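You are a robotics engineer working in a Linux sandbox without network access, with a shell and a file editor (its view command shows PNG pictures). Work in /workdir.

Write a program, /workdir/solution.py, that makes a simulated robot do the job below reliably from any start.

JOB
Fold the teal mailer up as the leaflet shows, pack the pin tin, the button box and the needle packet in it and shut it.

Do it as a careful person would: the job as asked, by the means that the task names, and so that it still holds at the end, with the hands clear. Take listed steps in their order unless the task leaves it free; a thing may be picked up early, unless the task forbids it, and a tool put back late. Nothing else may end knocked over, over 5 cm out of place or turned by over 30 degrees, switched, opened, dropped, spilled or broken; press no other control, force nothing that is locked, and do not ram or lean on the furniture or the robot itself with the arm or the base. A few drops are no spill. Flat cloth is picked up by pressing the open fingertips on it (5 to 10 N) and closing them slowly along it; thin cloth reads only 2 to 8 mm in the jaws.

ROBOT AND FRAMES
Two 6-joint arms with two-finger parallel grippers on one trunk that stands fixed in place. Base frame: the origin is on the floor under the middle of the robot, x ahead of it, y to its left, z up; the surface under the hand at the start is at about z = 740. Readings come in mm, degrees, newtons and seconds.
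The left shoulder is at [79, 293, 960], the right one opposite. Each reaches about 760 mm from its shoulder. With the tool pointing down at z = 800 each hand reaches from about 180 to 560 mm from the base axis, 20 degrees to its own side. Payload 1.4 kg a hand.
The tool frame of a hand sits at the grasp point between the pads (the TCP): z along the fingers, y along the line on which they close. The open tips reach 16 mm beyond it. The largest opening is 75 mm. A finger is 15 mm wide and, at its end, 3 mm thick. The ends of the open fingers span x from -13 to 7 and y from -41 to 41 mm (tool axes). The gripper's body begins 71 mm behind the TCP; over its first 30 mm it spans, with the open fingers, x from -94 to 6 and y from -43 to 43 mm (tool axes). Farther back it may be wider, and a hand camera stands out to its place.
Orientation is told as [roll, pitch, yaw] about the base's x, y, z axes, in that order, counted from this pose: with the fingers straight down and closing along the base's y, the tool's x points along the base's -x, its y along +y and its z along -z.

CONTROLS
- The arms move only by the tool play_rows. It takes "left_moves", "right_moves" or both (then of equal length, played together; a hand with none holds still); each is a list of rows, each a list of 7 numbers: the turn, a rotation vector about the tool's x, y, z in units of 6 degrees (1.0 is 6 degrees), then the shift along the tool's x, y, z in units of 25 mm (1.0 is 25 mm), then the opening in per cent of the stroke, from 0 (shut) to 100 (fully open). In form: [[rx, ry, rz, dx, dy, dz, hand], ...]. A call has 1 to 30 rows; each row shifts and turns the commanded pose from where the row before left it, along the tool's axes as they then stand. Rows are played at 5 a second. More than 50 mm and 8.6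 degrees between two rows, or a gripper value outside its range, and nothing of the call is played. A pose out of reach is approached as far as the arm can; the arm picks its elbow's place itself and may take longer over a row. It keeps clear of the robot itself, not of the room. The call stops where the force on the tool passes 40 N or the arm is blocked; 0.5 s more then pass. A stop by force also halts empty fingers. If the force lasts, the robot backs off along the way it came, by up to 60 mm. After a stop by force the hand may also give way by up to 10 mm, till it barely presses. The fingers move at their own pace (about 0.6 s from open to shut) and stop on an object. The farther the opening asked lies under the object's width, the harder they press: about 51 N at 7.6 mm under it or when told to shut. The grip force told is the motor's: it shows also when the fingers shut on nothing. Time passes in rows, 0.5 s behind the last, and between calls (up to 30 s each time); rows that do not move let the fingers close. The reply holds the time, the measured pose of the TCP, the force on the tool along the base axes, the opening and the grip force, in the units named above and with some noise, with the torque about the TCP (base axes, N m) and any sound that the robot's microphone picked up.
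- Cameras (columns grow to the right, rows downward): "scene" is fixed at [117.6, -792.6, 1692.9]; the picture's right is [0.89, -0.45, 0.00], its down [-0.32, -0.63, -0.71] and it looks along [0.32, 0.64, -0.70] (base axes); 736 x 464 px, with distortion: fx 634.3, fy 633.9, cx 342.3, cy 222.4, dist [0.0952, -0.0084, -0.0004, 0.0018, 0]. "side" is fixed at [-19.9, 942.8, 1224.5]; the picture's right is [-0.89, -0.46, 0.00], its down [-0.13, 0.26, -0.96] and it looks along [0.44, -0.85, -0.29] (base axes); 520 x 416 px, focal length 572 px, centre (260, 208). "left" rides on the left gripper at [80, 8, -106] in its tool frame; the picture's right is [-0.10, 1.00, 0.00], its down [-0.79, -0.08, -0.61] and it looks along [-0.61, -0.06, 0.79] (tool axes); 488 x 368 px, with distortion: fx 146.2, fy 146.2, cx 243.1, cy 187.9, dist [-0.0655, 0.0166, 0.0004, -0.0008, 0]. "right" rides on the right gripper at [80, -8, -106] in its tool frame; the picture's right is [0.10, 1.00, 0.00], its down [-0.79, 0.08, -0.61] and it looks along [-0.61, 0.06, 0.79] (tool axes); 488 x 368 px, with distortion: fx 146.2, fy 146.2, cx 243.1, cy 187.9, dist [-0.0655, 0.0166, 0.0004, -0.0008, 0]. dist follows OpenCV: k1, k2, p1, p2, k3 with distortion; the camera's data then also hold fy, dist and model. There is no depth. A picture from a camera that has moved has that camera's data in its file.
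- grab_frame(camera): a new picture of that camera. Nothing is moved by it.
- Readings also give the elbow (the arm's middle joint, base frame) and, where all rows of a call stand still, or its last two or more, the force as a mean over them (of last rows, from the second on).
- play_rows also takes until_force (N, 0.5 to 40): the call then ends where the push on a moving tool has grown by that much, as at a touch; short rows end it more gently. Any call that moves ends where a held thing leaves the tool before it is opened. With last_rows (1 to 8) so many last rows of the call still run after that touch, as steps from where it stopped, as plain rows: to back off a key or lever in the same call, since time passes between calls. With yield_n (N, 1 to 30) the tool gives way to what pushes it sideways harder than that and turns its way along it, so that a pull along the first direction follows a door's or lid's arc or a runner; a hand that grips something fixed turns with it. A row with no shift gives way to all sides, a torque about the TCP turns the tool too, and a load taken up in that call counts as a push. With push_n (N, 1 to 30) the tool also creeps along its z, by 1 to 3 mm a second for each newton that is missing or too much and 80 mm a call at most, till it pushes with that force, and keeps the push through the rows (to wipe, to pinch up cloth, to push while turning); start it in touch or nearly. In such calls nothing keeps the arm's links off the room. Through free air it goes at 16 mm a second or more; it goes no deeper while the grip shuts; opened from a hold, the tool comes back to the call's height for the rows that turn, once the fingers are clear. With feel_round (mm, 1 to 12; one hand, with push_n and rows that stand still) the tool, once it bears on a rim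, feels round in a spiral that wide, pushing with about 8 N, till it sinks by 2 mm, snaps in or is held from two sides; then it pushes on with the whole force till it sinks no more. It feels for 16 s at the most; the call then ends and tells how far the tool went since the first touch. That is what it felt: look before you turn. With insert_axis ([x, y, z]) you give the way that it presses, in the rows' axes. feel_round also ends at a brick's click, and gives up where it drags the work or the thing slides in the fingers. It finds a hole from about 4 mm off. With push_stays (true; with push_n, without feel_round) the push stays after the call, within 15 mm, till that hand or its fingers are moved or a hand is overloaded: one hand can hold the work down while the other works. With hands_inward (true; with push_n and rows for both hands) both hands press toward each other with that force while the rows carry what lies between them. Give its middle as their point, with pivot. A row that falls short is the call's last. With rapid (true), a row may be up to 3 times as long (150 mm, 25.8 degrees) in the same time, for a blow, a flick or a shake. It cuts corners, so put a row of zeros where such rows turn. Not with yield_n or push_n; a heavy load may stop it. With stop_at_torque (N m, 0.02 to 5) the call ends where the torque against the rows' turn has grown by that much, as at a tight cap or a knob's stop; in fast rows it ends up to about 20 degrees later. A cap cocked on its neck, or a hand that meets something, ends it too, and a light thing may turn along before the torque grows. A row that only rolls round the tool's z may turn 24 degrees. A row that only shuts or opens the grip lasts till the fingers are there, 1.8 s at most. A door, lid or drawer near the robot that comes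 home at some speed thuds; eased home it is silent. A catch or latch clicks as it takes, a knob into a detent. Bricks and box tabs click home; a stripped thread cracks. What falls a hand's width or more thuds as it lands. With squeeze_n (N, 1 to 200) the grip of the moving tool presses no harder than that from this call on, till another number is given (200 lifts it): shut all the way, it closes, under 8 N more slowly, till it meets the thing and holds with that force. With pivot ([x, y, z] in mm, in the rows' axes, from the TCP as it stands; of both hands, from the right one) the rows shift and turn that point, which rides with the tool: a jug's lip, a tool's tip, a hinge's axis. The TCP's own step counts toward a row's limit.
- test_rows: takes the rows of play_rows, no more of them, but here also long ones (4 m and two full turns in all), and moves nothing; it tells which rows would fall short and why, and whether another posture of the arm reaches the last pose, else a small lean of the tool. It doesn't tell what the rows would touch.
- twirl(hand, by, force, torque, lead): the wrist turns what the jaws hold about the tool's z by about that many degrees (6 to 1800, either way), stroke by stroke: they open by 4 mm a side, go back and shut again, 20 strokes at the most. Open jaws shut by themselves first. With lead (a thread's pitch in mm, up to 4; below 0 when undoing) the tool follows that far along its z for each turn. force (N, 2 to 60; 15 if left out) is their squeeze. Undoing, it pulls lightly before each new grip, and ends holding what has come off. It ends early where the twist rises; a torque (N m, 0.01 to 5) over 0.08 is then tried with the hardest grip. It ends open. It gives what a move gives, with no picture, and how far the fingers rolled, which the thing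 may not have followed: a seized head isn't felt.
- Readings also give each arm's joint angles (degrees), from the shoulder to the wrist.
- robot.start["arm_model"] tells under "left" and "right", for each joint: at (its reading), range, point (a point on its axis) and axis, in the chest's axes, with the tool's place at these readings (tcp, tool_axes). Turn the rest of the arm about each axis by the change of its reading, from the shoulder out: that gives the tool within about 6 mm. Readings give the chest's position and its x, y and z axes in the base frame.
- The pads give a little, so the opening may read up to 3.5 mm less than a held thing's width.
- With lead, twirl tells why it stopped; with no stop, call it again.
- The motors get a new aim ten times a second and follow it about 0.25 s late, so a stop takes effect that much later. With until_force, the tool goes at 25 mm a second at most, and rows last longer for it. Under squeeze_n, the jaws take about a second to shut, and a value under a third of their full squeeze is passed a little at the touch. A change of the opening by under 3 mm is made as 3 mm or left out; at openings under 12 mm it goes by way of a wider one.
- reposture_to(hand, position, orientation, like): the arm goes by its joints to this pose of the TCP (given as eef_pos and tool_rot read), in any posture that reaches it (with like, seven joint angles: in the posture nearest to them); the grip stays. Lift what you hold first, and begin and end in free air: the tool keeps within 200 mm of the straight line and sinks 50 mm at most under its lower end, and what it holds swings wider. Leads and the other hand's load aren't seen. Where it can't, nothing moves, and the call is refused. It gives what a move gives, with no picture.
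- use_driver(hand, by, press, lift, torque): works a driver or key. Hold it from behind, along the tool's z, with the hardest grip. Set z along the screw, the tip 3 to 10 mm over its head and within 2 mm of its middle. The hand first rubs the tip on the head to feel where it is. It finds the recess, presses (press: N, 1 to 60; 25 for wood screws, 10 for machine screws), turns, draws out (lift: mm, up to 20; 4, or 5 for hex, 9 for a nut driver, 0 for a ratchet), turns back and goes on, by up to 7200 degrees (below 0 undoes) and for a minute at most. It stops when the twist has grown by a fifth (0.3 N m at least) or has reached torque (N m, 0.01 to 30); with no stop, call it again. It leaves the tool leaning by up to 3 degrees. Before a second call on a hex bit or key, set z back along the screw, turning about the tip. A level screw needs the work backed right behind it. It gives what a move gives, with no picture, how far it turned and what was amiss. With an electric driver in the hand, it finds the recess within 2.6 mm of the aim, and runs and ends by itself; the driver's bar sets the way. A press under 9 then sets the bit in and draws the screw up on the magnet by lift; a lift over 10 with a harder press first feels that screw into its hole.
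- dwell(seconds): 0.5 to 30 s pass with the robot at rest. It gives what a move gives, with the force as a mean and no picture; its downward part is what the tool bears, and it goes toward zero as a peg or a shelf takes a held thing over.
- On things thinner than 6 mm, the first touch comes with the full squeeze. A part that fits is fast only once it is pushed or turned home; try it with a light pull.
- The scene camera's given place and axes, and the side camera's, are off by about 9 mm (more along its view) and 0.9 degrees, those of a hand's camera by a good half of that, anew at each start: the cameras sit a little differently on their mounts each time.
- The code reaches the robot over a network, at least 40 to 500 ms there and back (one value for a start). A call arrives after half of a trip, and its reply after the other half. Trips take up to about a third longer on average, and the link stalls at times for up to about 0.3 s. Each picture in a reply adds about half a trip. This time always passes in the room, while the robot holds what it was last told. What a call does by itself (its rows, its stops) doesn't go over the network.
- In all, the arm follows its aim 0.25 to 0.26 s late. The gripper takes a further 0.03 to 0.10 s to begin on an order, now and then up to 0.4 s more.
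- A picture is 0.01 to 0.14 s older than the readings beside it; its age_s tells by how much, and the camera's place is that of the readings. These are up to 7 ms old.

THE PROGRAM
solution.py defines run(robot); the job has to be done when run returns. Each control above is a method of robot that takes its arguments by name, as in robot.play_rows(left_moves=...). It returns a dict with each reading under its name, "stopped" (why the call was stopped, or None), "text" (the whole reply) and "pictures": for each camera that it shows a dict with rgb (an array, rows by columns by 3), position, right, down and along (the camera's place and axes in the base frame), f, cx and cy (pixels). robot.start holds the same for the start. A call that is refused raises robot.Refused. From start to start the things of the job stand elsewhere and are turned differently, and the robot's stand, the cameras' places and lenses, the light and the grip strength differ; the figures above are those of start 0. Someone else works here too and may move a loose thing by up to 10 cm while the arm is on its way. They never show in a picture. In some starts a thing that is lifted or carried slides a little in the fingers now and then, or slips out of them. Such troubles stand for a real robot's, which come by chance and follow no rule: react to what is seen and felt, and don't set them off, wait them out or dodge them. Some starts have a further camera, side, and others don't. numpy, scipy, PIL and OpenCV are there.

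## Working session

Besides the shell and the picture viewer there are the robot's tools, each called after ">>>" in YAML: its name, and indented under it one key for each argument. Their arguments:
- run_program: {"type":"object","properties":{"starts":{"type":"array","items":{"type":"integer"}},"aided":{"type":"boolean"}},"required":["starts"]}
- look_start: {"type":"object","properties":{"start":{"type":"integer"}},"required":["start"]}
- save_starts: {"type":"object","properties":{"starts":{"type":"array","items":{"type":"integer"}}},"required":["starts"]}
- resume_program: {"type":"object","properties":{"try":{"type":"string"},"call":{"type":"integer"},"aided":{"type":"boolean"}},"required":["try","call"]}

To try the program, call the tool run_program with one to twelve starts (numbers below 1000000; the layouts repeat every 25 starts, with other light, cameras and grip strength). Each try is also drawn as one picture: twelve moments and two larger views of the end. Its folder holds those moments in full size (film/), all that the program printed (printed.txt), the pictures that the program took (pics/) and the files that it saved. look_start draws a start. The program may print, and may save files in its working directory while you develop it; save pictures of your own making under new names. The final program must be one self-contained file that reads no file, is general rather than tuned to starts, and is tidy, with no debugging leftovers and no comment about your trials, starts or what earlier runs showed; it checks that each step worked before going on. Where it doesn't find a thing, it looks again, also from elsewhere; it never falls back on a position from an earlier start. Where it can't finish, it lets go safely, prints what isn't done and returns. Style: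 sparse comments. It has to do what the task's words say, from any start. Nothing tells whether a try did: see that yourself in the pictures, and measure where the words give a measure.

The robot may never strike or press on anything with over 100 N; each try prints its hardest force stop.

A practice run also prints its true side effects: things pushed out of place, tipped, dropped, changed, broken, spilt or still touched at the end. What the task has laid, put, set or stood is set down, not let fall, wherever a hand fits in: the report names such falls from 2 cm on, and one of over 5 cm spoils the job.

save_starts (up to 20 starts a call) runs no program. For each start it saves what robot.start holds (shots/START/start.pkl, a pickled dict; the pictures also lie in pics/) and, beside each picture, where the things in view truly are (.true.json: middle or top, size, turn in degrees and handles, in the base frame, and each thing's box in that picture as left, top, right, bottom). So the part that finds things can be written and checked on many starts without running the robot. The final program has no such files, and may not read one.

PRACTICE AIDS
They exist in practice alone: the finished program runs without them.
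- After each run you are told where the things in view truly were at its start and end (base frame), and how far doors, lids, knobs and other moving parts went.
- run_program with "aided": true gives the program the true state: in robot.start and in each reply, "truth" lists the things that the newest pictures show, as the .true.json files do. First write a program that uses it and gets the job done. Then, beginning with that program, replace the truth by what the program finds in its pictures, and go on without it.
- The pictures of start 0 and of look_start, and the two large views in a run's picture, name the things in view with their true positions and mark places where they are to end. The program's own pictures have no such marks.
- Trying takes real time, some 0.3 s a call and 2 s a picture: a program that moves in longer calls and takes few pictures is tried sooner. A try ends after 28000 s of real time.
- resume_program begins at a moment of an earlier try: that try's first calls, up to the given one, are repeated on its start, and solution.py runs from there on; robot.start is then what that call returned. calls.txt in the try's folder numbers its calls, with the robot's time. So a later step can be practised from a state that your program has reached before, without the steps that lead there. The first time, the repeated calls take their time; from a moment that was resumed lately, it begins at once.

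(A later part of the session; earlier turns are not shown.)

```bash
cd /workdir && cat src/h_job.py
```

```text
# ---------------------------------------------------------------- the job

PIN_FOR_BACK = tool([0, -25, CARD / 2], lean(0, -28), X)
PIN_FOR_FRONT = tool([25, 13, CARD / 2], lean(0, 7), X)
PACKING_GRIPS = [item_grip(yaw, 22) for yaw in (0, 180)]
SETTING_TIME = 8  # a crease that is held so long keeps about 0.6 of its fold


class Job(Bench):
    def over(self, T):
        """A pose over a grip from which the camera looks down on it."""
        return raised(T, max(55, TABLE + 145 - (T @ self.left.mount)[2, 3]))

    def grip_room(self, item, T, grip, things):
        return self.clearance(self.left, [T @ grip, self.over(T @ grip)], self.span(item, grip) + 12, things)

    def span(self, item, grip):
        return item.width if abs(grip[1, 1]) > 0.5 else item.length

    def locate(self, item):
        arm = self.left
        places = [] if item.state is None else [item.state[:3]]
        for place in places + [[self.near + 170, self.left_end - y, TABLE] for y in (130, 380)]:
            for view in self.glances(arm, around(place, 60), 270, arm.aim, 2):
                state = find_item(item, [view], self.free_top())
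                if state is not None:
                    item.state = state
                    return
        raise Setback(f"the {item.name} is not to be seen")

    def pick(self, item, grip, height):
        arm, span = self.left, self.span(item, grip)
        for _ in range(3):
            self.travel(arm, self.over(placement(item.state) @ grip), min(75, span + 18))
            state = find_item(item, [self.picture(arm)], self.free_top())
            if state is None:
                self.locate(item)
                raise Setback(f"the {item.name} has gone")
            state[3] = item.state[3] + wrap(state[3] - item.state[3], 180)
            moved, item.state = np.linalg.norm((state - item.state)[:4]), state
            if moved < 12:
                break
            if self.grip_room(item, placement(state), grip, self.things(item)) < 2:
                raise Setback(f"the {item.name} has been moved")
        T = placement(item.state) @ grip
        self.move(arm, raised(T, 22), step=12)
        arm.true_up()
        self.move(arm, T, step=10)
        self.jaws(arm, span - 5, rest=4)
        self.check_hold(item, grip)
        item.state = None
        self.move(arm, raised(T, height), step=15, rest=0)
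        self.check_hold(item, grip)

    def check_hold(self, item, grip):
        if self.left.width < self.span(item, grip) - 4.2 or self.left.squeeze < 4:
            raise Setback(f"the fingers do not hold the {item.name}")

    def bring(self, item, grip, T):
        self.travel(self.left, T)
        self.check_hold(item, grip)

    def set_down(self, item, grip, path):
        self.move(self.left, path[0], step=12)
        self.left.true_up()
        self.check_hold(item, grip)
        self.move(self.left, path[1:], step=7)
        self.jaws(self.left, self.span(item, grip) + 5)

    def packing_room(self, item, T, things):
        return max(self.grip_room(item, T, grip, things) for grip in PACKING_GRIPS)

    def is_handy(self, item):
        return self.packing_room(item, placement(item.state), self.things(item)) > 6

    def in_lane(self, points):
        """Whether points lie where the left side flap and the hand under it need room."""
        return bool(((abs(points[:, 0] - 410) < 65) & (points[:, 1] < 200)).any())

    def plan_parking(self, item):
        """A grip, and a slot from which the item can be packed."""
        things, start = self.things(item), placement(item.state)
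        grips = [(min(12, self.grip_room(item, start, item_grip(yaw, leaning), things)) - leaning / 15 - yaw % 180 / 30,
                  item_grip(yaw, leaning)) for yaw in (0, 90, 180, 270) for leaning in (10, 22, 35, 47)]
        slots = [np.array([x, self.left_end - y, TABLE + item.HEIGHT / 2, yaw, 0, 0]) for y in (42, 90)
                 for x in np.arange(max(self.near + 45, 270), 610, 15) for yaw in (0, 90, 180, 270)]
        slots = [(state[1] / 4 - state[3] % 180 / 30 - np.linalg.norm((state - item.state)[:2]) / 60
                  - 9 * self.in_lane(item.points(state)), placement(state))
                 for state in slots if things.query(item.points(state))[0].min() > 14
                 and self.table_margins(item.points(state))[0].min() > 15]
        grips, slots = [sorted(options, key=lambda option: -option[0]) for options in (grips, slots)]
        for least in (9, 3, -3):
            for grip in [grip for merit, grip in grips[:6] if merit > min(least, grips[0][0]) - 9]:
                for _, slot in slots:
                    if min(self.grip_room(item, slot, grip, things), self.packing_room(item, slot, things)) > least:
                        return grip, slot
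        raise Setback(f"no place for the {item.name}")

    def park(self, item):
        """Lays an item along the table's left end, unless it is out of the way and easy to take."""
        if item.state is None:
            self.locate(item)
        outline = item.points(item.state)
        if outline[:, 1].min() > self.left_end - 95 and not self.in_lane(outline) and self.is_handy(item):
            return
        grip, slot = self.plan_parking(item)
        self.pick(item, grip, 40)
        self.bring(item, grip, raised(slot @ grip, 40))
        self.set_down(item, grip, [raised(slot @ grip, height) for height in (22, 0.5)])
        item.state = state_of(slot)
        self.move(self.left, raised(slot @ grip, 45), step=15)

    def lay_out(self):
        """Slides the blank till its lid points to the right and both hands have room."""
        left, right = self.arms
        plans = [(right, tuck_lift_path(8)[1::3] + [behind(225, 75, 55), behind(250, 69, 63), lid_grip(5, 27),
                                                    lid_grip(154, 75)], 20, PIN_FOR_BACK),
                 (left, [PIN_FOR_BACK, before(100, 44, 62), front_grip(30), front_grip(90)], 30, lid_grip(88, 50)),
                 (left, [before(75, 50, 52), front_push(150)[0]], 0, PIN_FOR_FRONT),
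                 (right, [PIN_FOR_FRONT, backed(PIN_FOR_FRONT, 130)], 0, front_push(90)[0]),
                 (left, [wall_grip(1, 10)], 30, None)]
        self.find_blank_again(left)
        for strokes in range(10):
            place, gain = self.best_place(plans, 180, allowed=self.confined)
            if gain < 0.7 + 0.02 * strokes**2:
                self.laid_at = self.box[:2]
                return
            self.slide_blank(place)
            self.find_blank_again(right)
        raise Setback("the blank does not slide")

    def take_lid(self):
        arm, back = self.right, self.angle("back")
        slope = back + self.angle("lid")
        T = behind(*chain_end([WALL, LID_REACH], [back, slope - back])[0], 90 - max(slope, 27))
        self.travel(arm, self.frame @ backed(T, 95), 50)
        self.work(arm, [backed(T, 25), T], [50, 32], step=12)
        self.grip_card(arm)

    def fold_back_wall(self):
        left, right = self.arms
        self.go_home(right)
        self.look(left, PIN_FOR_BACK)
        if self.angle("back") > 75:
            return
        if np.linalg.norm(self.box[:2] - self.laid_at) > 25 and max(self.box[6:]) < 20:
            self.lay_out()
            self.go_home(right)
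        self.pin_floor(left, PIN_FOR_BACK, 14)
        for overlap in (10, 12, 9, 11, 14, None):
            self.look(right, behind(200, 60, 20))
            if np.linalg.norm((left.hold - PIN_FOR_BACK)[:2, 3]) > 18:
                raise Setback("the blank has been moved")
            if chain_end([WALL, LID, TUCK], [self.angle(name) for name in ("back", "lid", "tuck")])[0][1] > 32:
                break
            if overlap is None:
                raise Setback("the tuck does not come off the table")
            self.travel(right, self.frame @ behind(203, 50, 0), 0)
            self.approach(right, behind(203, 8, 0), 20)
            self.work(right, behind(203, -4.5, 0), step=4)
            path = tuck_lift_path(overlap)
            self.work(right, path[:2], step=3, rest=0)
            self.work(right, path[2:], step=12, rest=0)
            self.work(right, [behind(150, 125, 48), behind(195, 85, 52), behind(225, 75, 55)], step=14)
            self.expect({"back": 6, "lid": 11})
        self.work(left, [left.hold, raised(left.hold, 10)], step=6)
        self.take_lid()
        self.press_floor(left, 14)
        self.expect({"back": 88, "lid": -40})
        self.box = creased(self.box, {("back ear", side): -28 for side in (1, -1)})
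        legs = [leg for leg in ((15, 25), (32, 40), (50, 60), (72, 85), (100, 115), (128, 141), (154,))
                if leg[-1] > self.angle("back")]
        crease = apply(inv(lid_grip(0, 0)), (46.5 + WALL) * Y)
        self.push(right, [[lid_push(angle) for angle in leg] for leg in legs], 1.5, crease)
        self.wait(SETTING_TIME)
        self.work(right, [lid_grip(130, 70), lid_grip(110, 60), lid_grip(88, 50)], step=10)
        self.check_grip(right)
        self.unpin(left)
        self.look(left, before(100, 90, 62))
        if self.angle("back") < 70:
            raise Setback("the back wall does not stand")

    def start_front_wall(self):
        """With the mailer tipped up by its lid, the front wall can be gripped and rolled up."""
        left, right = self.arms
        if right.opening > 0:
            self.look(right)
            self.take_lid()
        self.look(left, before(100, 90, 62))
        down = right.aim
        self.travel(left, self.frame @ before(100, 90, 62), 60)
        self.expect({"front": 50})
        self.move(right, self.frame @ raised(turn(-14 * X, 46.5 * Y), 36) @ inv(self.frame) @ down, step=8)
        self.work(left, [before(90, 44, 62), before(28, 44, 62)], step=12)
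        self.jaws(left, 0, rest=4)
        self.move_both([{right: down, left: self.frame @ front_grip(30)}], step=8)
        self.check_grip(left)
        self.jaws(right, 50)
        self.move(right, backed(down, 90))
        self.work(left, [front_grip(angle) for angle in range(40, 91, 10)], step=12, rest=10)
        self.work(left, [front_grip(70), front_grip(52)], step=12)
        self.jaws(left, 26)
        self.work(left, front_grip(52, 85))

    def fold_front_wall(self):
        left, right = self.arms
        self.look(left)
        if self.angle("front") < 25:
            self.start_front_wall()
        self.go_home(right)
        self.look(left, before(75, 50, 52))
        if self.angle("front") < 25:
            raise Setback("the front wall lies flat")
        if self.angle("front") < 78:
            self.travel(left, self.frame @ before(85, 50, 52), 0)
            self.pin_floor(right, PIN_FOR_FRONT, 20)
            self.expect({"front": 88})
            self.box = creased(self.box, {("front ear", side): -12 for side in (1, -1)})
            legs = (min(30, self.angle("front") - 12), 50, 70), (85, 100), (115, 130), (140, 150)
            self.push(left, [[front_push(angle) for angle in leg] for leg in legs], 2)
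            self.wait(SETTING_TIME)
            self.work(left, [front_push(angle)[0] for angle in (130, 105, 80)] + [before(50, 90, 45)], step=12)
            self.unpin(right)
            self.go_home(right)
            self.look(left, wall_grip(1))
        if self.angle("front") < 74:
            raise Setback("the front wall does not stand")

    def fold_ear(self, arm, wall):
        side, name = arm.side, (wall + " ear", arm.side)
        outward = pose(30 * side * X)
        self.prepare(arm, [raised(outward @ ear_push(wall, side, -24)[0], 110)]
                     + [outward @ ear_push(wall, side, -24)[0]] + [ear_push(wall, side, a)[0] for a in (0, 90, 155)], 0)
        if self.angle(name) > 80:
            return
        start = min(self.angle(name), -20) - 6
        T, way = ear_push(wall, side, start)
        T = pose(-7 * way) @ T
        self.travel(arm, self.frame @ raised(outward @ T, 110), 0)
        self.approach(arm, [outward @ T, T], 20)
        self.expect({name: 90, wall: self.angle(wall) - 4})
        legs = np.linspace(start, 40, 4), (55, 70), (90, 110), (125, 140), (155,)
        lag = self.push(arm, [[ear_push(wall, side, angle) for angle in leg] for leg in legs], 1.5)
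        self.expect({name: 0.6 * (155 - np.degrees(max(0, lag) / 30))})
        self.wait(SETTING_TIME)
        off = ear_push(wall, side, 60)[0]
        self.work(arm, [raised(ear_push(wall, side, angle)[0], 2) for angle in (130, 100, 75)]
                  + [pose([25 * side, 0, 15]) @ off, pose([45 * side, 0, 110]) @ off], step=12)
        self.look(arm)
        if self.angle(name) < 76:
            raise Setback(f"the {wall} ear does not stay in")

    def square_back_wall(self, arm):
        """Pulls the back wall upright by its ear, which would otherwise stand in the side wall's way."""
        back = self.angle("back")
        self.travel(arm, self.frame @ raised(back_ear_grip(arm.side, back), 80), 26)
        self.expect({"back": 86})
        for start, end in ((back, 84), (84, 94))[int(back > 82):]:
            grip = back_ear_grip(arm.side, start)
            self.approach(arm, grip)
            self.grip_card(arm)
            self.work(arm, turn(X * (end - start), 46.5 * Y) @ grip, step=5, rest=8)
            self.jaws(arm, 22)
        self.work(arm, raised(grip, 80))
        self.look(arm)

    def roll_side(self, arm):
        """Raises the outer wall and rolls the inner one down inside; the fingers end astride the two."""
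        side, holder, path = arm.side, arm.other, side_path(arm.side)
        if self.angle(("outer wall", side)) < 15:
            if self.angle("back") < 85:
                self.square_back_wall(arm)
            self.travel(arm, self.frame @ raised(under_side(side)[0], 60), 0)
            self.work(holder, raised(turn(-6.5 * side * Y, -78 * side * X) @ holder.hold, 1), step=5)
            self.work(arm, under_side(side), step=12)
            self.move_both([{holder: self.frame @ holder.hold, arm: self.frame @ path[0][0]}], step=8)
            self.check_grip(holder)
            self.bear_down(holder)
            self.expect(side_angles(side, 90, 87, 92))
            self.work(arm, *zip(*path[1:6]), step=10)
        else:
            entry = side_entry(side)
            self.travel(arm, self.frame @ raised(entry[0][0], 60), entry[0][1])
            self.expect(side_angles(side, 90, 87, 92))
            self.work(arm, *zip(*entry), step=10)
        self.work(arm, *zip(*path[6:]), step=8)

    def fold_side(self, arm):
        side, wall = arm.side, ("outer wall", arm.side)
        clicks = self.clicks_before.setdefault(side, self.clicks)
        self.prepare(arm, [raised(under_side(side)[0], 60), under_side(side)[0], astride(side, 80), on_side(side)]
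                     + [T for T, _ in side_path(side)[1::2]], 25)
        if self.clicks == clicks:
            self.roll_side(arm)
            self.pinch_side(arm)
        self.look(arm)
        if self.angle(wall) < 75:
            self.clicks_before[side] = self.clicks
            raise Setback("the side wall springs open")
        self.box = creased(self.box, side_angles(side, 48, 50, 62))
        self.expect(side_angles(side, 90, 87, 92))
        self.press_side(arm)
        if self.clicks == clicks:
            raise Setback("the side wall does not lock")
        self.press_side(arm)
        self.locked |= side_angles(side, 90, 92, 88) | {("front ear", side): 90, ("back ear", side): 90, "front": 89, "back": 89}
        self.box, self.expected = creased(self.box, self.locked), {}

    def pinch_side(self, arm):
        """Closes the double wall, then strokes the inner wall down in a lighter pinch, so its tab finds the slot."""
        side, clicks = arm.side, self.clicks
        self.work(arm, astride(side, 14), step=4, rest=0)
        for light in (9.6, 9.2, 9.6, 8.8):
            self.work(arm, [astride(side, 17), astride(side, 20)], [22, 16], step=4)
            lower = pose(Z * np.clip((arm.aim - arm.pose)[2, 3] + 2, -6, 0))
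            self.move(arm, lower @ arm.aim, step=4, rest=0)
            for opening in (8.2, 7):
                self.jaws(arm, opening, rest=7)
                closed = arm.width < 9.5
                self.jaws(arm, 14)
                if closed:
                    break
            for slack in (0, 0, 0.4, 0.8):
                self.jaws(arm, light + slack, rest=7)
                if arm.squeeze < 12:
                    break
                self.jaws(arm, 14)
            self.move(arm, arm.loaded(lower @ self.frame @ astride(side, 8), -8 * Z), step=3)
            self.work(arm, astride(side, 10), 25, rest=3)
            if self.clicks > clicks:
                break
        self.work(arm, astride(side, 80))

    def press_side(self, arm):
        """Presses on the wall's top, which clicks the tab home."""
        top = on_side(arm.side)
        self.travel(arm, self.frame @ raised(top, 25), 0)
        self.approach(arm, raised(top, 9))
        self.move(arm, arm.loaded(self.frame @ top, -14 * Z), step=4, rest=3)
        self.work(arm, [top, raised(top, 25)], step=10, rest=0)

    def make_room_to_pack(self):
        left = self.left
        if left.hold is None:
            self.take_wall(left)
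        hands = [raised(packing_pose(item, *item.place), height) for item in self.items for height in (0, 80)]
        self.arrange(left, [(left, hands, 40, None)], 90)
        self.let_go(left)

    def look_inside(self, item):
        """Whether the item's colour shows in the mailer, and its state there if that can be told."""
        def steep(eye):
            return 2 * unit(eye - self.box[:3] + self.frame[:3, 1] * 50)[2]

        rim = apply(self.frame, [[66 * x, 42 * y, WALL] for x, y in ((1, 1), (-1, 1), (-1, -1), (1, -1))])
        floor = (abs(apply(inv(self.frame), GRID)[..., :2]) < [70, 45]).all(-1)
        for view in self.glances(self.left, rim, 190, self.left.aim, 2, steep):
            mask = cv2.fillPoly(np.zeros(view.rgb.shape[:2], np.uint8), [view.project(rim).astype(np.int32)], 1)
            if (view.evidence[item.colour][mask > 0] > 0).sum() > 80:
                frame, state = self.register(view), find_item(item, [view], floor, CARD)
                return True, None if frame is None or state is None else state_of(inv(frame) @ placement(state))
        return False, None

    def lay_in(self, item, grip):
        """Lowers the held item clear of the walls and of its neighbour, and slides it into its place."""
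        arm, T = self.left, packing_pose(item, *item.place)
        aside, inward = pose(5 * (item.place[0] > 0) * X), pose(-8 * np.sign(item.place[1]) * Y)
        self.bring(item, grip, self.frame @ raised(inward @ T, 80))
        self.seen_by = None
        if self.register(self.picture(arm)) is None:
            self.look(arm)
            self.bring(item, grip, self.frame @ raised(inward @ T, 80))
        self.set_down(item, grip, self.frame @ [raised(inward @ aside @ T, 26), raised(aside @ T, 20),
                                                raised(aside @ T, 3), raised(T, 1)])
        self.work(arm, [raised(T, 18), raised(inward @ T, 80)], step=15)

    def straighten(self, item, state):
        """Takes an item up again that lies in the way of the wings, the tuck or the other items."""
        arm, corners = self.left, item.points(state)
        if abs(corners[:, 0]).max() < 60 and corners[:, 1].min() > -42 and np.linalg.norm(state[:2] - item.place) < 14:
            return
        T = packing_pose(item, *state[:2], wrap(state[3], 180))
        above = raised(pose(-8 * np.sign(state[1]) * Y) @ T, 80)
        if self.clearance(arm, self.frame @ [T, raised(T, 22), above], item.width + 8, self.things()) > 0:
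            self.travel(arm, self.frame @ above, item.width + 8)
            self.approach(arm, raised(T, 22))
            self.work(arm, T, step=7)
            self.jaws(arm, item.width - 5, rest=4)
            self.work(arm, [raised(T, 22), above], step=12)
            self.lay_in(item, PACKING_GRIPS[0])

    def pack(self, item):
        self.go_home(self.right)
        self.look(self.left)
        inside, state = self.look_inside(item) if item.state is None else (False, None)
        if not inside:
            if item.state is None or not self.is_handy(item):
                self.park(item)
            things = self.things(item)
            grip = max(PACKING_GRIPS, key=lambda grip: self.grip_room(item, placement(item.state), grip, things))
            self.pick(item, grip, 80)
            self.lay_in(item, grip)
            inside, state = self.look_inside(item)
        if not inside:
            raise Setback(f"the {item.name} is not in the mailer")
        if state is not None:
            self.straighten(item, state)

    def fold_wing(self, arm):
        side, name = arm.side, ("wing", arm.side)
        start = backed(wing_grip(side, 90, -39, 0), 50)
        self.prepare(arm, [raised(start, 50), start] + [wing_grip(side, 90, -39, a) for a in (0, 55, 110, 160)], 25,
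                     90 - 30 * side)
        back, lid, angle = self.angle("back"), self.angle("lid"), self.angle(name)
        T = wing_grip(side, back, lid, angle)
        self.travel(arm, self.frame @ raised(backed(T, 50), 50), 41)
        self.approach(arm, backed(T, 50))
        self.work(arm, T, step=14)
        self.grip_card(arm)
        self.expect({name: 95, "lid": -39})
        self.work(arm, [wing_grip(side, back, lid + t * (-39 - lid), angle + t * (160 - angle))
                        for t in np.linspace(0.125, 1, 8)], step=11)
        self.wait(SETTING_TIME)
        self.work(arm, [wing_grip(side, back, -39, a) for a in (140, 120, 100)], step=12)
        self.check_grip(arm)
        self.jaws(arm, 22)
        T = wing_grip(side, back, -39, 100)
        self.work(arm, [backed(T, 45), raised(backed(T, 60), 50)])
        self.look(arm)
        if self.angle(name) < 84:
            raise Setback("the wing does not stay in")

    def closing_poses(self, side):
        start = backed(tuck_grip(side, 90, -39, 0), 45)
        return ([raised(start, 30), start] + [tuck_grip(side, 90, -39 - 56 * t, 141 * t) for t in (0, 0.5, 1)]
                + [backed(tuck_grip(side, 90, -40, 85), 45), backed(wedge(side, 136, -7, 72), 45),
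                   wedge(side, 92, 40, 72), wedge(side, 92, 15, 20), wedge(side, 21, 32, 30), wedge(side, 0, 88, 55)])

    def fold_tuck(self, arm):
        """Folds the tuck to a little under a right angle: then it presses on the front wall and holds the lid."""
        side = arm.side
        self.prepare(arm, self.closing_poses(side), 40, 90 + 15 * side)
        back, lid, angle = self.angle("back"), self.angle("lid"), self.angle("tuck")
        T = tuck_grip(side, back, lid, angle)
        self.travel(arm, self.frame @ raised(backed(T, 45), 30), 38)
        self.approach(arm, backed(T, 45))
        self.work(arm, T, step=14)
        self.grip_card(arm)
        self.expect({"tuck": 83, "lid": -44})
        self.work(arm, [tuck_grip(side, back, lid + t * (-95 - lid), angle + t * (141 - angle))
                        for t in np.linspace(0.1, 1, 10)], step=12)
        self.wait(SETTING_TIME)
        self.work(arm, [tuck_grip(side, back, *angles) for angles in ((-75, 113), (-55, 93), (-40, 85))], step=12)
        self.check_grip(arm)
        self.jaws(arm, 22)
        self.work(arm, backed(tuck_grip(side, back, -40, 85), 45))
        self.look(arm)
        if self.angle("tuck") < 70:
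            raise Setback("the tuck does not stay in")

    def shut(self, arm):
        """Carries the lid down in a pinch that keeps the tuck bent till it is behind the front wall."""
        def at(lift, tilt, opening):
            return wedge(side, lift, tilt, opening, leaning)

        def pinched(*stages):
            return zip(*[(at(lift, tilt, wedge_opening(tilt, tuck)), wedge_opening(tilt, tuck))
                         for lift, tilt, tuck in stages])

        side, other = arm.side, arm.other
        self.look(arm)
        if self.angle("lid") < -10:
            self.prepare(arm, self.closing_poses(side), 40, 90 + 15 * side)
        elif other.hold is None:
            self.go_home(arm)
            self.travel(other, self.frame @ pose([0, 20, 50]) @ backstop(other.side), 0)
            self.approach(other, pose(12 * Y) @ backstop(other.side))
            self.work(other, backstop(other.side), step=5)
        leaning = max((30, 36, 42, 48), key=lambda angle: min(12, arm.solve(self.frame @ wedge(side, 21, 32, 30, angle))[1]))
        lift = 180 - self.angle("back") - self.angle("lid")
        start = np.clip(lift, 21, 92)
        heading = max(lift, start + 42)
        T = at(lift + 7, heading - lift - 7, 72)
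        self.travel(arm, self.frame @ raised(backed(T, 45), 30), 72)
        self.approach(arm, backed(T, 45))
        self.work(arm, T, step=14)
        self.expect({"lid": 88, "tuck": 88})
        self.work(arm, [at(now, heading - now, 72) for now in np.linspace(lift, start, 4)], step=12)
        way_down = [(now, 37 - 0.24 * now, 122) for now in (start, 80, 65, 50, 35, 28, 21) if now <= start]
        self.work(arm, *pinched((start, 42, 95), (start, 32, 110), way_down[0]), step=8, rest=2)
        if other.hold is not None:
            self.let_go(other)
        self.work(arm, *pinched(*way_down), step=8)
        self.work(arm, [at(21, 45, 42), at(21, 58, 55)], [42, 55], step=8)
        self.work(arm, [at(14, 70, 55), at(7, 82, 55), at(0, 88, 55)], step=6)
        T = arm.aim
        self.move(arm, arm.loaded(T, -10 * Z), step=4, rest=3)
        self.move(arm, [T, raised(T, 70)], step=10)
        self.wait(3)
        self.look(arm)
        if self.angle("lid") < 70:
            raise Setback("the lid does not stay shut")

    def withdraw(self):
        """Frees both hands, whatever they were doing."""
        self.seen_by = None
        for arm in sorted(self.arms, key=lambda arm: arm.hold is not None):
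            arm.hold = None
            with suppress(Setback, self.robot.Refused):
                self.move(arm, arm.pose, arm.opening if arm.width < 1 else min(75, arm.width + 14), step=6, rest=3)
                for shift in (lambda T: backed(T, 40), lambda T: raised(backed(T, 10), 50)):
                    if self.things().query(arm.spheres(arm.aim, arm.opening)[:, :3])[0].min() < 25:
                        self.move(arm, self.within_reach(arm, shift(arm.aim)), step=12)
            with suppress(Setback, self.robot.Refused):
                self.go_home(arm)
            if np.linalg.norm((arm.reading - arm.command)[:3, 3]) > 8:
                arm.command = arm.reading

    def steps(self):
        left, right = self.arms
        return [("find the mailer", self.survey),
                *[(f"put the {item.name} aside", self.park, item) for item in self.items],
                ("lay the blank out", self.lay_out),
                ("fold the back wall", self.fold_back_wall),
                ("fold the front wall", self.fold_front_wall),
                *[(f"fold the {arm.name} {wall} ear", self.fold_ear, arm, wall)
                  for arm, wall in ((right, "front"), (right, "back"), (left, "back"), (left, "front"))],
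                *[(f"roll and lock the {arm.name} side wall", self.fold_side, arm) for arm in (left, right)],
                ("place the mailer for packing", self.make_room_to_pack),
                *[(f"pack the {item.name}", self.pack, item) for item in self.items],
                *[(f"fold the {arm.name} wing", self.fold_wing, arm) for arm in (right, left)],
                ("fold the tuck", self.fold_tuck, left),
                ("shut the lid", self.shut, left)]

    def attempt(self, name, step, *arguments):
        for _ in range(4):
            try:
                step(*arguments)
                return True
            except (Setback, self.robot.Refused) as setback:
                print(f"Could not {name}: {setback}.")
                self.withdraw()
        return False

    def carry_out(self):
        steps = self.steps()
        while steps and self.attempt(*steps[0]):
            steps.pop(0)
        self.withdraw()
        print("Not done: " + "; ".join(name for name, *_ in steps) if steps else "The mailer is folded, packed and shut.")


def run(robot):
    Job(robot).carry_out()
```

```bash
cd /workdir && cat src/g_bench.py
```

```text
# ---------------------------------------------------------------- the work place

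class Bench(Rig):
    """Knows where the mailer and the items are, and moves them about the table."""

    def __init__(self, robot):
        super().__init__(robot)
        self.box = self.seen_by = self.laid_at = None
        self.expected, self.locked, self.clicks_before = {}, {}, {}
        self.sightings, self.rests = [], 0
        self.items = [Item("pin tin", "red", 56, 34, (-30.5, -18)), Item("button box", "yellow", 52, 34, (26.5, -18)),
                      Item("needle packet", "blue", 62, 26, (-1, 26))]

    @property
    def frame(self):
        return placement(self.box)

    def angle(self, name):
        return self.box[SLOT[name]]

    def loose_points(self, without=None):
        return np.vstack([np.zeros(3)] + [item.points(item.state) for item in self.items
                                          if item.state is not None and item is not without])

    def things(self, without=None):
        states = [] if self.box is None else [self.box, creased(self.box, self.expected)]
        return cKDTree(np.vstack([self.loose_points(without)] + [MAILER.cloud(state) for state in states]))

    def work(self, arm, poses, *arguments, **options):
        """Moves through poses that are given in the mailer's frame."""
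        self.move(arm, self.frame @ np.array(poses), *arguments, **options)

    def approach(self, arm, poses, step=12):
        self.work(arm, poses, step=step)
        arm.true_up()

    def sight_blank(self, view):
        """Measures the flat blank in a picture and refines the calibration with it."""
        spread = np.r_[30, 30, 20, 10, 4, 4, np.zeros(len(SLOT))]
        for known in (self.box, None):
            rough = find_blank(view) if known is None else climb(MAILER, known, {0: 16, 1: 16, 3: 4}, [view])[1]
            if rough is None:
                return False
            fit = Fit(MAILER, rough, spread, [view], reaches=(14, 9, 6, 4, 3, 2, 2))
            if fit.matched > 90 and fit.quality > 0.8:
                break
        else:
            return False
        if self.sightings and self.sightings[-1][2] == self.rests:
            practised = sum(seen.arm is view.arm for seen, *_ in self.sightings) > 3
            self.rests += np.hypot(*(fit.state - self.box)[:2]) > (15 if practised else 70)
        self.sightings.append((view, fit, self.rests))
        self.box = calibrate(self.arms, self.sightings)
        self.settle()
        return True

    def survey(self):
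        """Finds the blank, calibrates both arms on it and maps the table."""
        views = []
        for arm in self.arms:
            self.travel(arm, self.home_pose(arm), 75)
        for arm in self.arms[::-1]:
            views.append(self.picture(arm))
            self.sight_blank(views[-1])
        for arm in self.arms[::-1]:
            if self.box is None:
                any(map(self.sight_blank, self.glances(arm, around([400, -100, TABLE], 200), 380, arm.aim)))
        if self.box is None:
            raise Setback("the mailer is not to be seen")
        self.middle, self.far = np.clip(self.box[1], -200, 0), np.maximum(self.far, self.box[0] + 170)
        for arm in self.arms[::-1]:
            self.go_home(arm.other)
            for T in self.tour(arm, apply(self.frame, 35 * Y), 330, 5) + [self.home_pose(arm)]:
                self.travel(arm, T)
                views.append(self.picture(arm))
                self.sight_blank(views[-1])
            arm.tip_in_camera = find_fingertips(arm, [view for view in views if view.arm is arm])
        self.box = calibrate(self.arms, self.sightings)
        self.settle()
        views += self.glances(self.left, around(self.box[:3] + [110, 250, 0], 150), 380, self.left.aim, 1)
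        for view in views:
            view.camera = view.camera_with(view.arm.errors)
        self.near, self.far, self.left_end, self.right_end = find_table(views, self.box)
        self.middle = min(self.left_end - 300, 0)
        for item in self.items:
            item.state = find_item(item, views, self.free_top())

    def free_top(self):
        x, y = GRID[..., 0], GRID[..., 1]
        return (x > self.near - 20) & (x < self.far + 30) & (y > self.right_end + 20) & (y < self.left_end + 20)

    def expect(self, angles):
        """Notes how creases should stand after the work that follows."""
        self.expected, self.seen_by = self.expected | angles, None

    def measure(self, views):
        """The mailer's state in these pictures, or None."""
        hoped = creased(self.box, self.expected)
        spread = creased(np.r_[10, 10, 0, 5, 0, 0, np.full(len(SLOT), 1.5)],
                         {"back": 6, "lid": 6} | {name: 4 if name in FLAPS else 12 for name in self.expected}
                         | dict.fromkeys(self.locked, 0))
        steps = {0: 8, 1: 8, 3: 4} | {SLOT[name]: 12 for name in self.expected
                                      if name not in FLAPS and name[0] not in ("wall top", "inner wall")}
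        starts = [self.box + share * (hoped - self.box) for share in (1, 0.7, 0.35, 0)[:4 if len(steps) > 3 else 1]]
        if len(views) > 1:
            starts += [hoped + np.pad([x, y], (0, len(hoped) - 2)) for x in (-70, 0, 70) for y in (-70, 0, 70)]
        tries = [climb(MAILER, start, steps, views, (3, 1, 0.5)[len(views) == 1:], 12) for start in starts]
        best = max(score for score, _ in tries)
        state = next(state for score, state in tries if score > best - 0.005 * abs(best) - 1)
        for reaches in ((9, 6, 4, 3), (3, 2, 2)):
            fit = Fit(MAILER, state, spread, views[-1:], reaches=reaches)
            state = fit.state
            for name in set(FLAPS) & set(self.expected):
                state = scan(state, name, self.expected[name], views)
        return state if fit.matched > 50 and fit.quality > 0.7 else None

    def register(self, view):
        """The mailer's frame as a close-up shows it, or None if it is not about where it was."""
        fit = Fit(MAILER, self.box, np.pad([8, 8, 0, 3], (0, len(self.box) - 4)), [view], reaches=(6, 4, 3, 2, 2))
        return placement(fit.state) if fit.quality > 0.4 and np.linalg.norm(fit.state - self.box) < 10 else None

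    def look(self, arm, like=None):
        """Measures the mailer's place and creases, from further viewpoints if one doesn't do."""
        def edge_on(eye):
            return -0.6 * np.mean([abs(unit(eye - middle) @ normal) for middle, normal in planes] or 0)

        if self.seen_by is arm:
            return
        hoped, views = creased(self.box, self.expected), []
        outline, flaps = MAILER.points(hoped), [name for name in self.expected if name in FLAPS]
        planes = [(outline[MAILER.part == SLOT[name] - 5].mean(0), MAILER.frame(hoped, name)[:3, 2]) for name in flaps]
        doubtful = np.isin(MAILER.part + 5, [SLOT[name] for name in flaps])
        points = np.r_[outline[::12], outline[doubtful][::2], MAILER.points(self.box)[doubtful][::2]]
        for view in self.glances(arm, points, 260, arm.aim if like is None else self.frame @ like, merit=edge_on):
            views.append(view)
            state = self.measure(views)
            if state is not None:
                for holder in self.arms:
                    if holder.hold is not None:
                        shift = apply(inv(placement(state)) @ holder.pose - holder.hold, TIP)
                        holder.hold = pose(shift * [1, 1, 0]) @ holder.hold
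                self.box, self.expected, self.seen_by = state, {}, arm
                return
        raise Setback("the mailer does not look as it should")

    def box_margins(self, cloud, frame):
        """Room between the mailer and the table's bounds; it also has to stay to the right of the items."""
        points = apply(frame, cloud)
        x, y, _ = points[points[:, 2] < TABLE + 25].T
        outlines = [item.points(item.state).T for item in self.items if item.state is not None]
        return np.r_[np.min(self.table_margins(points), 1) + 5, frame[0, 3] - self.near - 30,
                     [np.max([ys.min() - y, xs.min() - x, x - xs.max()], 0).min() - 3 for xs, ys, _ in outlines]]

    def best_place(self, plans, yaw, stages=(1,), allowed=np.asarray):
        """A place for the mailer with room for plans of (arm, poses, opening, the other hand's pose)."""
        loose, cloud = cKDTree(self.loose_points()), apply(inv(self.frame), MAILER.points(self.box)[::3])
        here = np.r_[self.box[:2], yaw + wrap(self.box[3] - yaw)]

        def crowding(place):
            frame = placement(flat_state(*place))
            margins = [np.min([self.box_margins(cloud, blend(self.frame, frame, t)) for t in stages], 0)]
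            for arm, poses, opening, other in plans:
                other = arm.other.spheres(self.home_pose(arm.other) if other is None else frame @ other, 3)
                margins += [self.margins(arm, frame @ T, opening, other, loose) for T in poses]
            worst = np.min(margins[1:], 0)
            return np.logaddexp.reduce(-np.r_[margins[0], worst, 22] / 7) + ((place[2] - yaw) / 25) ** 2

        def cost(place):
            return crowding(allowed(place)) + 0.3 * np.sum(((place - here)[:2] / 100) ** 2)

        start = np.array([max(390, self.near + 60), self.middle, yaw])
        simplex = start + np.r_[[[0, 0, 0]], np.diag([40, 40, 10])]
        found = minimize(cost, start, method="Nelder-Mead",
                         options={"initial_simplex": simplex, "maxfev": 90, "xatol": 3, "fatol": 0.02})
        return allowed(found.x), crowding(here) - crowding(allowed(found.x))

    def confined(self, place):
        """The nearest place at which the flat blank keeps clear of everything."""
        points = MAILER.points(flat_state(*place))
        y = place[1] + max(min(0, self.loose_points()[1:, 1].min(initial=self.left_end) - 20 - points[:, 1].max()),
                           self.right_end + 15 - points[:, 1].min())
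        ahead = (np.interp(points[:, 1] + y - place[1], GRID[0, :, 1], self.far) - points[:, 0]).min() - 15
        return np.array([place[0] + min(ahead, max(0, 100 - points[:, 0].min(), self.near + 45 - place[0])), y, place[2]])

    def resting_on(self, arm, point):
        """Shut fingers on a point of the blank, leaning as far as the reach asks."""
        toward = (apply(arm.mirror, SHOULDER) - point) * [1, 1, 0]
        leaning = np.interp(np.linalg.norm(toward), [400, 700], [8, 45])
        c, s = cos_sin(leaning)
        return tool(point, -Z * c - unit(toward) * s, toward, CORNER)

    def plan_slide(self, goal):
        """Each fingertip's track for one stroke toward a place, and where that leaves the blank."""
        here = np.r_[self.box[:2], goal[2] + wrap(self.box[3] - goal[2])]
        inside = np.vstack(MAILER.filling)
        inside = inside[cKDTree(MAILER.local[:, :3]).query(inside)[0] > 15] + Z * CARD / 2
        loose, best = cKDTree(self.loose_points()), None
        for most in (70, 45, 25):
            end = here + (goal - here) * min(1, most / (abs(goal - here)[2] + 1e-6))
            places = [here] + [self.confined(here + t * (end - here)) for t in np.linspace(0, 1, 9)[1:]]
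            tracks = np.array([apply(placement(flat_state(*place)), inside) for place in places]).swapaxes(0, 1)
            tracks = tracks[(tracks[..., 0].min(1) > self.near + 18) & (tracks[..., 1].max(1) < self.left_end - 18)]
            pairs = tracks[self.random.integers(len(tracks), size=(600, 2))]
            pairs = pairs[(pairs[:, 0, :, 1] - pairs[:, 1, :, 1]).min(1) > 40]
            levers = np.linalg.norm(pairs[:, 0, 0] - pairs[:, 1, 0], axis=1)
            for pair, lever in list(zip(pairs[levers > 130], levers[levers > 130]))[:80]:
                hands = [[self.resting_on(arm, point) for arm, point in zip(self.arms, points)] for points in zip(*pair[:, ::4])]
                room = min(self.margins(arm, T, 0, arm.other.spheres(other, 0), loose).min()
                           for both in hands for arm, T, other in zip(self.arms, both, both[::-1]))
                score = min(room, 25) + min(lever, 240) / 12 + 0.4 * np.min([T[2, 2] for both in hands for T in both]) * -50
                if room > 12 and (best is None or score > best[0]):
                    best = score, pair, places[-1]
            if best:
                break
        else:
            raise Setback("no way to slide the blank")
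        return dict(zip(self.arms, best[1])), best[2]

    def slide_blank(self, goal):
        """One stroke toward a place, with a fingertip of each hand pressed on the blank."""
        def over(i, height):
            return {arm: raised(self.resting_on(arm, tracks[arm][i]), height) for arm in self.arms}

        def pressing(i):
            ways = {arm: unit(np.gradient(tracks[arm], axis=0)[i] + 1e-6 * X) * (i > 0) for arm in self.arms}
            return {arm: arm.loaded(T, 9 * (0.55 * ways[arm] - Z) + extra[arm], CORNER) for arm, T in over(i, 0).items()}

        tracks, end = self.plan_slide(goal)
        extra = {arm: np.zeros(3) for arm in self.arms}
        for arm, T in over(0, 60).items():
            if self.clearance(arm, [T], 0, self.things()) < 25:
                self.go_home(arm.other)
            self.travel(arm, T, 0)
        self.move_both([over(0, 8)], rest=0)
        self.move_both([over(0, -2)], step=4)
        for stage in ([0], [0], [1, 2], [3, 4], [5, 6], [7, 8], [8]):
            self.move_both([pressing(i) for i in stage], step=12, rest=0)
            for arm in self.arms:
                lag = (tracks[arm][stage[-1]] - apply(arm.pose, CORNER)) * [1, 1, 0] * (stage[-1] > 0)
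                extra[arm] = np.clip(extra[arm] + 0.15 * lag + 0.7 * (arm.force[2] - 10) * Z, -12, 7)
        self.move_both([{arm: raised(arm.pose, height) for arm in self.arms} for height in (1, 10)], step=8, rest=0)
        self.move_both([over(8, 70)])
        self.box, self.rests = flat_state(*end), self.rests + 1

    def find_blank_again(self, arm):
        self.go_home(arm.other)
        if not any(map(self.sight_blank, self.glances(arm, MAILER.points(self.box)[::9], 300, arm.aim))):
            raise Setback("the blank is not to be seen")

    def pin_floor(self, arm, T, force):
        self.travel(arm, self.frame @ raised(T, 70), 0)
        self.approach(arm, raised(T, 8), 20)
        arm.hold = T
        self.press_floor(arm, force)

    def press_floor(self, arm, force):
        self.work(arm, raised(arm.hold, -3), step=5)
        arm.hold, self.seen_by = inv(self.frame) @ arm.pose, None
        self.move(arm, arm.loaded(arm.pose, -force * Z, CORNER), step=6)

    def unpin(self, arm):
        self.work(arm, arm.hold, step=6, rest=0)
        self.work(arm, backed(arm.hold, 130))
        arm.hold = None

    def grip_card(self, arm):
        self.jaws(arm, 0, rest=4)
        self.check_grip(arm)

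    def check_grip(self, arm):
        if not 1 < arm.width < 4.5:
            raise Setback("the fingers do not hold the card")

    def take_wall(self, arm, leaning=50):
        """Holds the front wall, leaning out of the other hand's way; if need be, it first makes room for that."""
        T = wall_grip(arm.side, leaning)
        self.go_home(arm.other)
        self.look(arm, T)
        if leaning > 10 and self.clearance(arm, self.frame @ [T, raised(T, 90)], 30, cKDTree(self.loose_points())) < 14:
            self.take_wall(arm, 10)
            self.hand_over(arm, arm)
            self.look(arm, T)
        T = turn(X * np.clip(90 - self.angle("front"), 1, 8) / 2, -46.5 * Y) @ T
        self.travel(arm, self.frame @ raised(T, 90), 30)
        self.approach(arm, T)
        self.grip_card(arm)
        arm.hold = T
        self.bear_down(arm)

    def hand_over(self, holder, taker):
        grip = wall_grip(taker.side)
        self.arrange(holder, [(taker, [grip, raised(grip, 90)], 30, None)], 90)
        self.let_go(holder)

    def bear_down(self, arm):
        self.move(arm, arm.loaded(self.frame @ arm.hold, -8 * Z), step=6)
        self.seen_by = None

    def let_go(self, arm):
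        T, arm.hold, self.seen_by = arm.hold, None, None
        self.work(arm, T, step=6, rest=0)
        self.jaws(arm, 30)
        self.move(arm, [self.within_reach(arm, self.frame @ pose(shift) @ T) for shift in (30 * Z, [70 * arm.side, 0, 80])])
        self.go_home(arm)

    def carry(self, arm, place):
        """Slides the mailer by the wall that this hand holds."""
        self.go_home(arm.other)
        goal = np.r_[flat_state(*place)[:6], self.box[6:]]
        self.work(arm, arm.hold, step=6, rest=0)
        self.move(arm, [blend(self.frame, placement(goal), t) @ arm.hold for t in np.linspace(0.1, 1, 10)], step=12)
        self.box = goal
        self.bear_down(arm)
        self.check_grip(arm)

    def arrange(self, holder, plans, yaw):
        place, gain = self.best_place(plans + [(holder, [holder.hold], 3, None)], yaw, (0.4, 0.7, 1))
        if gain > 0.4:
            self.carry(holder, place)

    def prepare(self, arm, poses, opening, yaw=90):
        """Has the other hand hold the mailer where this one has room for these poses, and looks at it."""
        holder = arm.other
        if arm.hold is not None:
            self.hand_over(arm, holder)
        if holder.hold is None:
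            self.take_wall(holder)
        self.arrange(holder, [(arm, poses, opening, holder.hold)], yaw)
        self.look(arm, poses[0])

    def push(self, arm, legs, force, at=TIP):
        """Follows legs of (pose, direction) and adapts the force. Returns how far the point `at` fell short."""
        legs = [[(self.frame @ T, self.frame[:3, :3] @ way) for T, way in leg] for leg in legs]
        for count, leg in enumerate(legs + 3 * [legs[-1][-1:]], 1):
            self.move(arm, [arm.loaded(T, force * way, at) for T, way in leg], step=8, rest=0)
            T, way = leg[-1]
            lag, give = (apply(T - arm.pose, at)) @ way, apply(arm.loaded(T, way, at) - T, at) @ way
            force = np.clip(force + 0.8 * lag / give, 0, 25)
            if count >= len(legs) and lag < 1:
                break
        return lag
```

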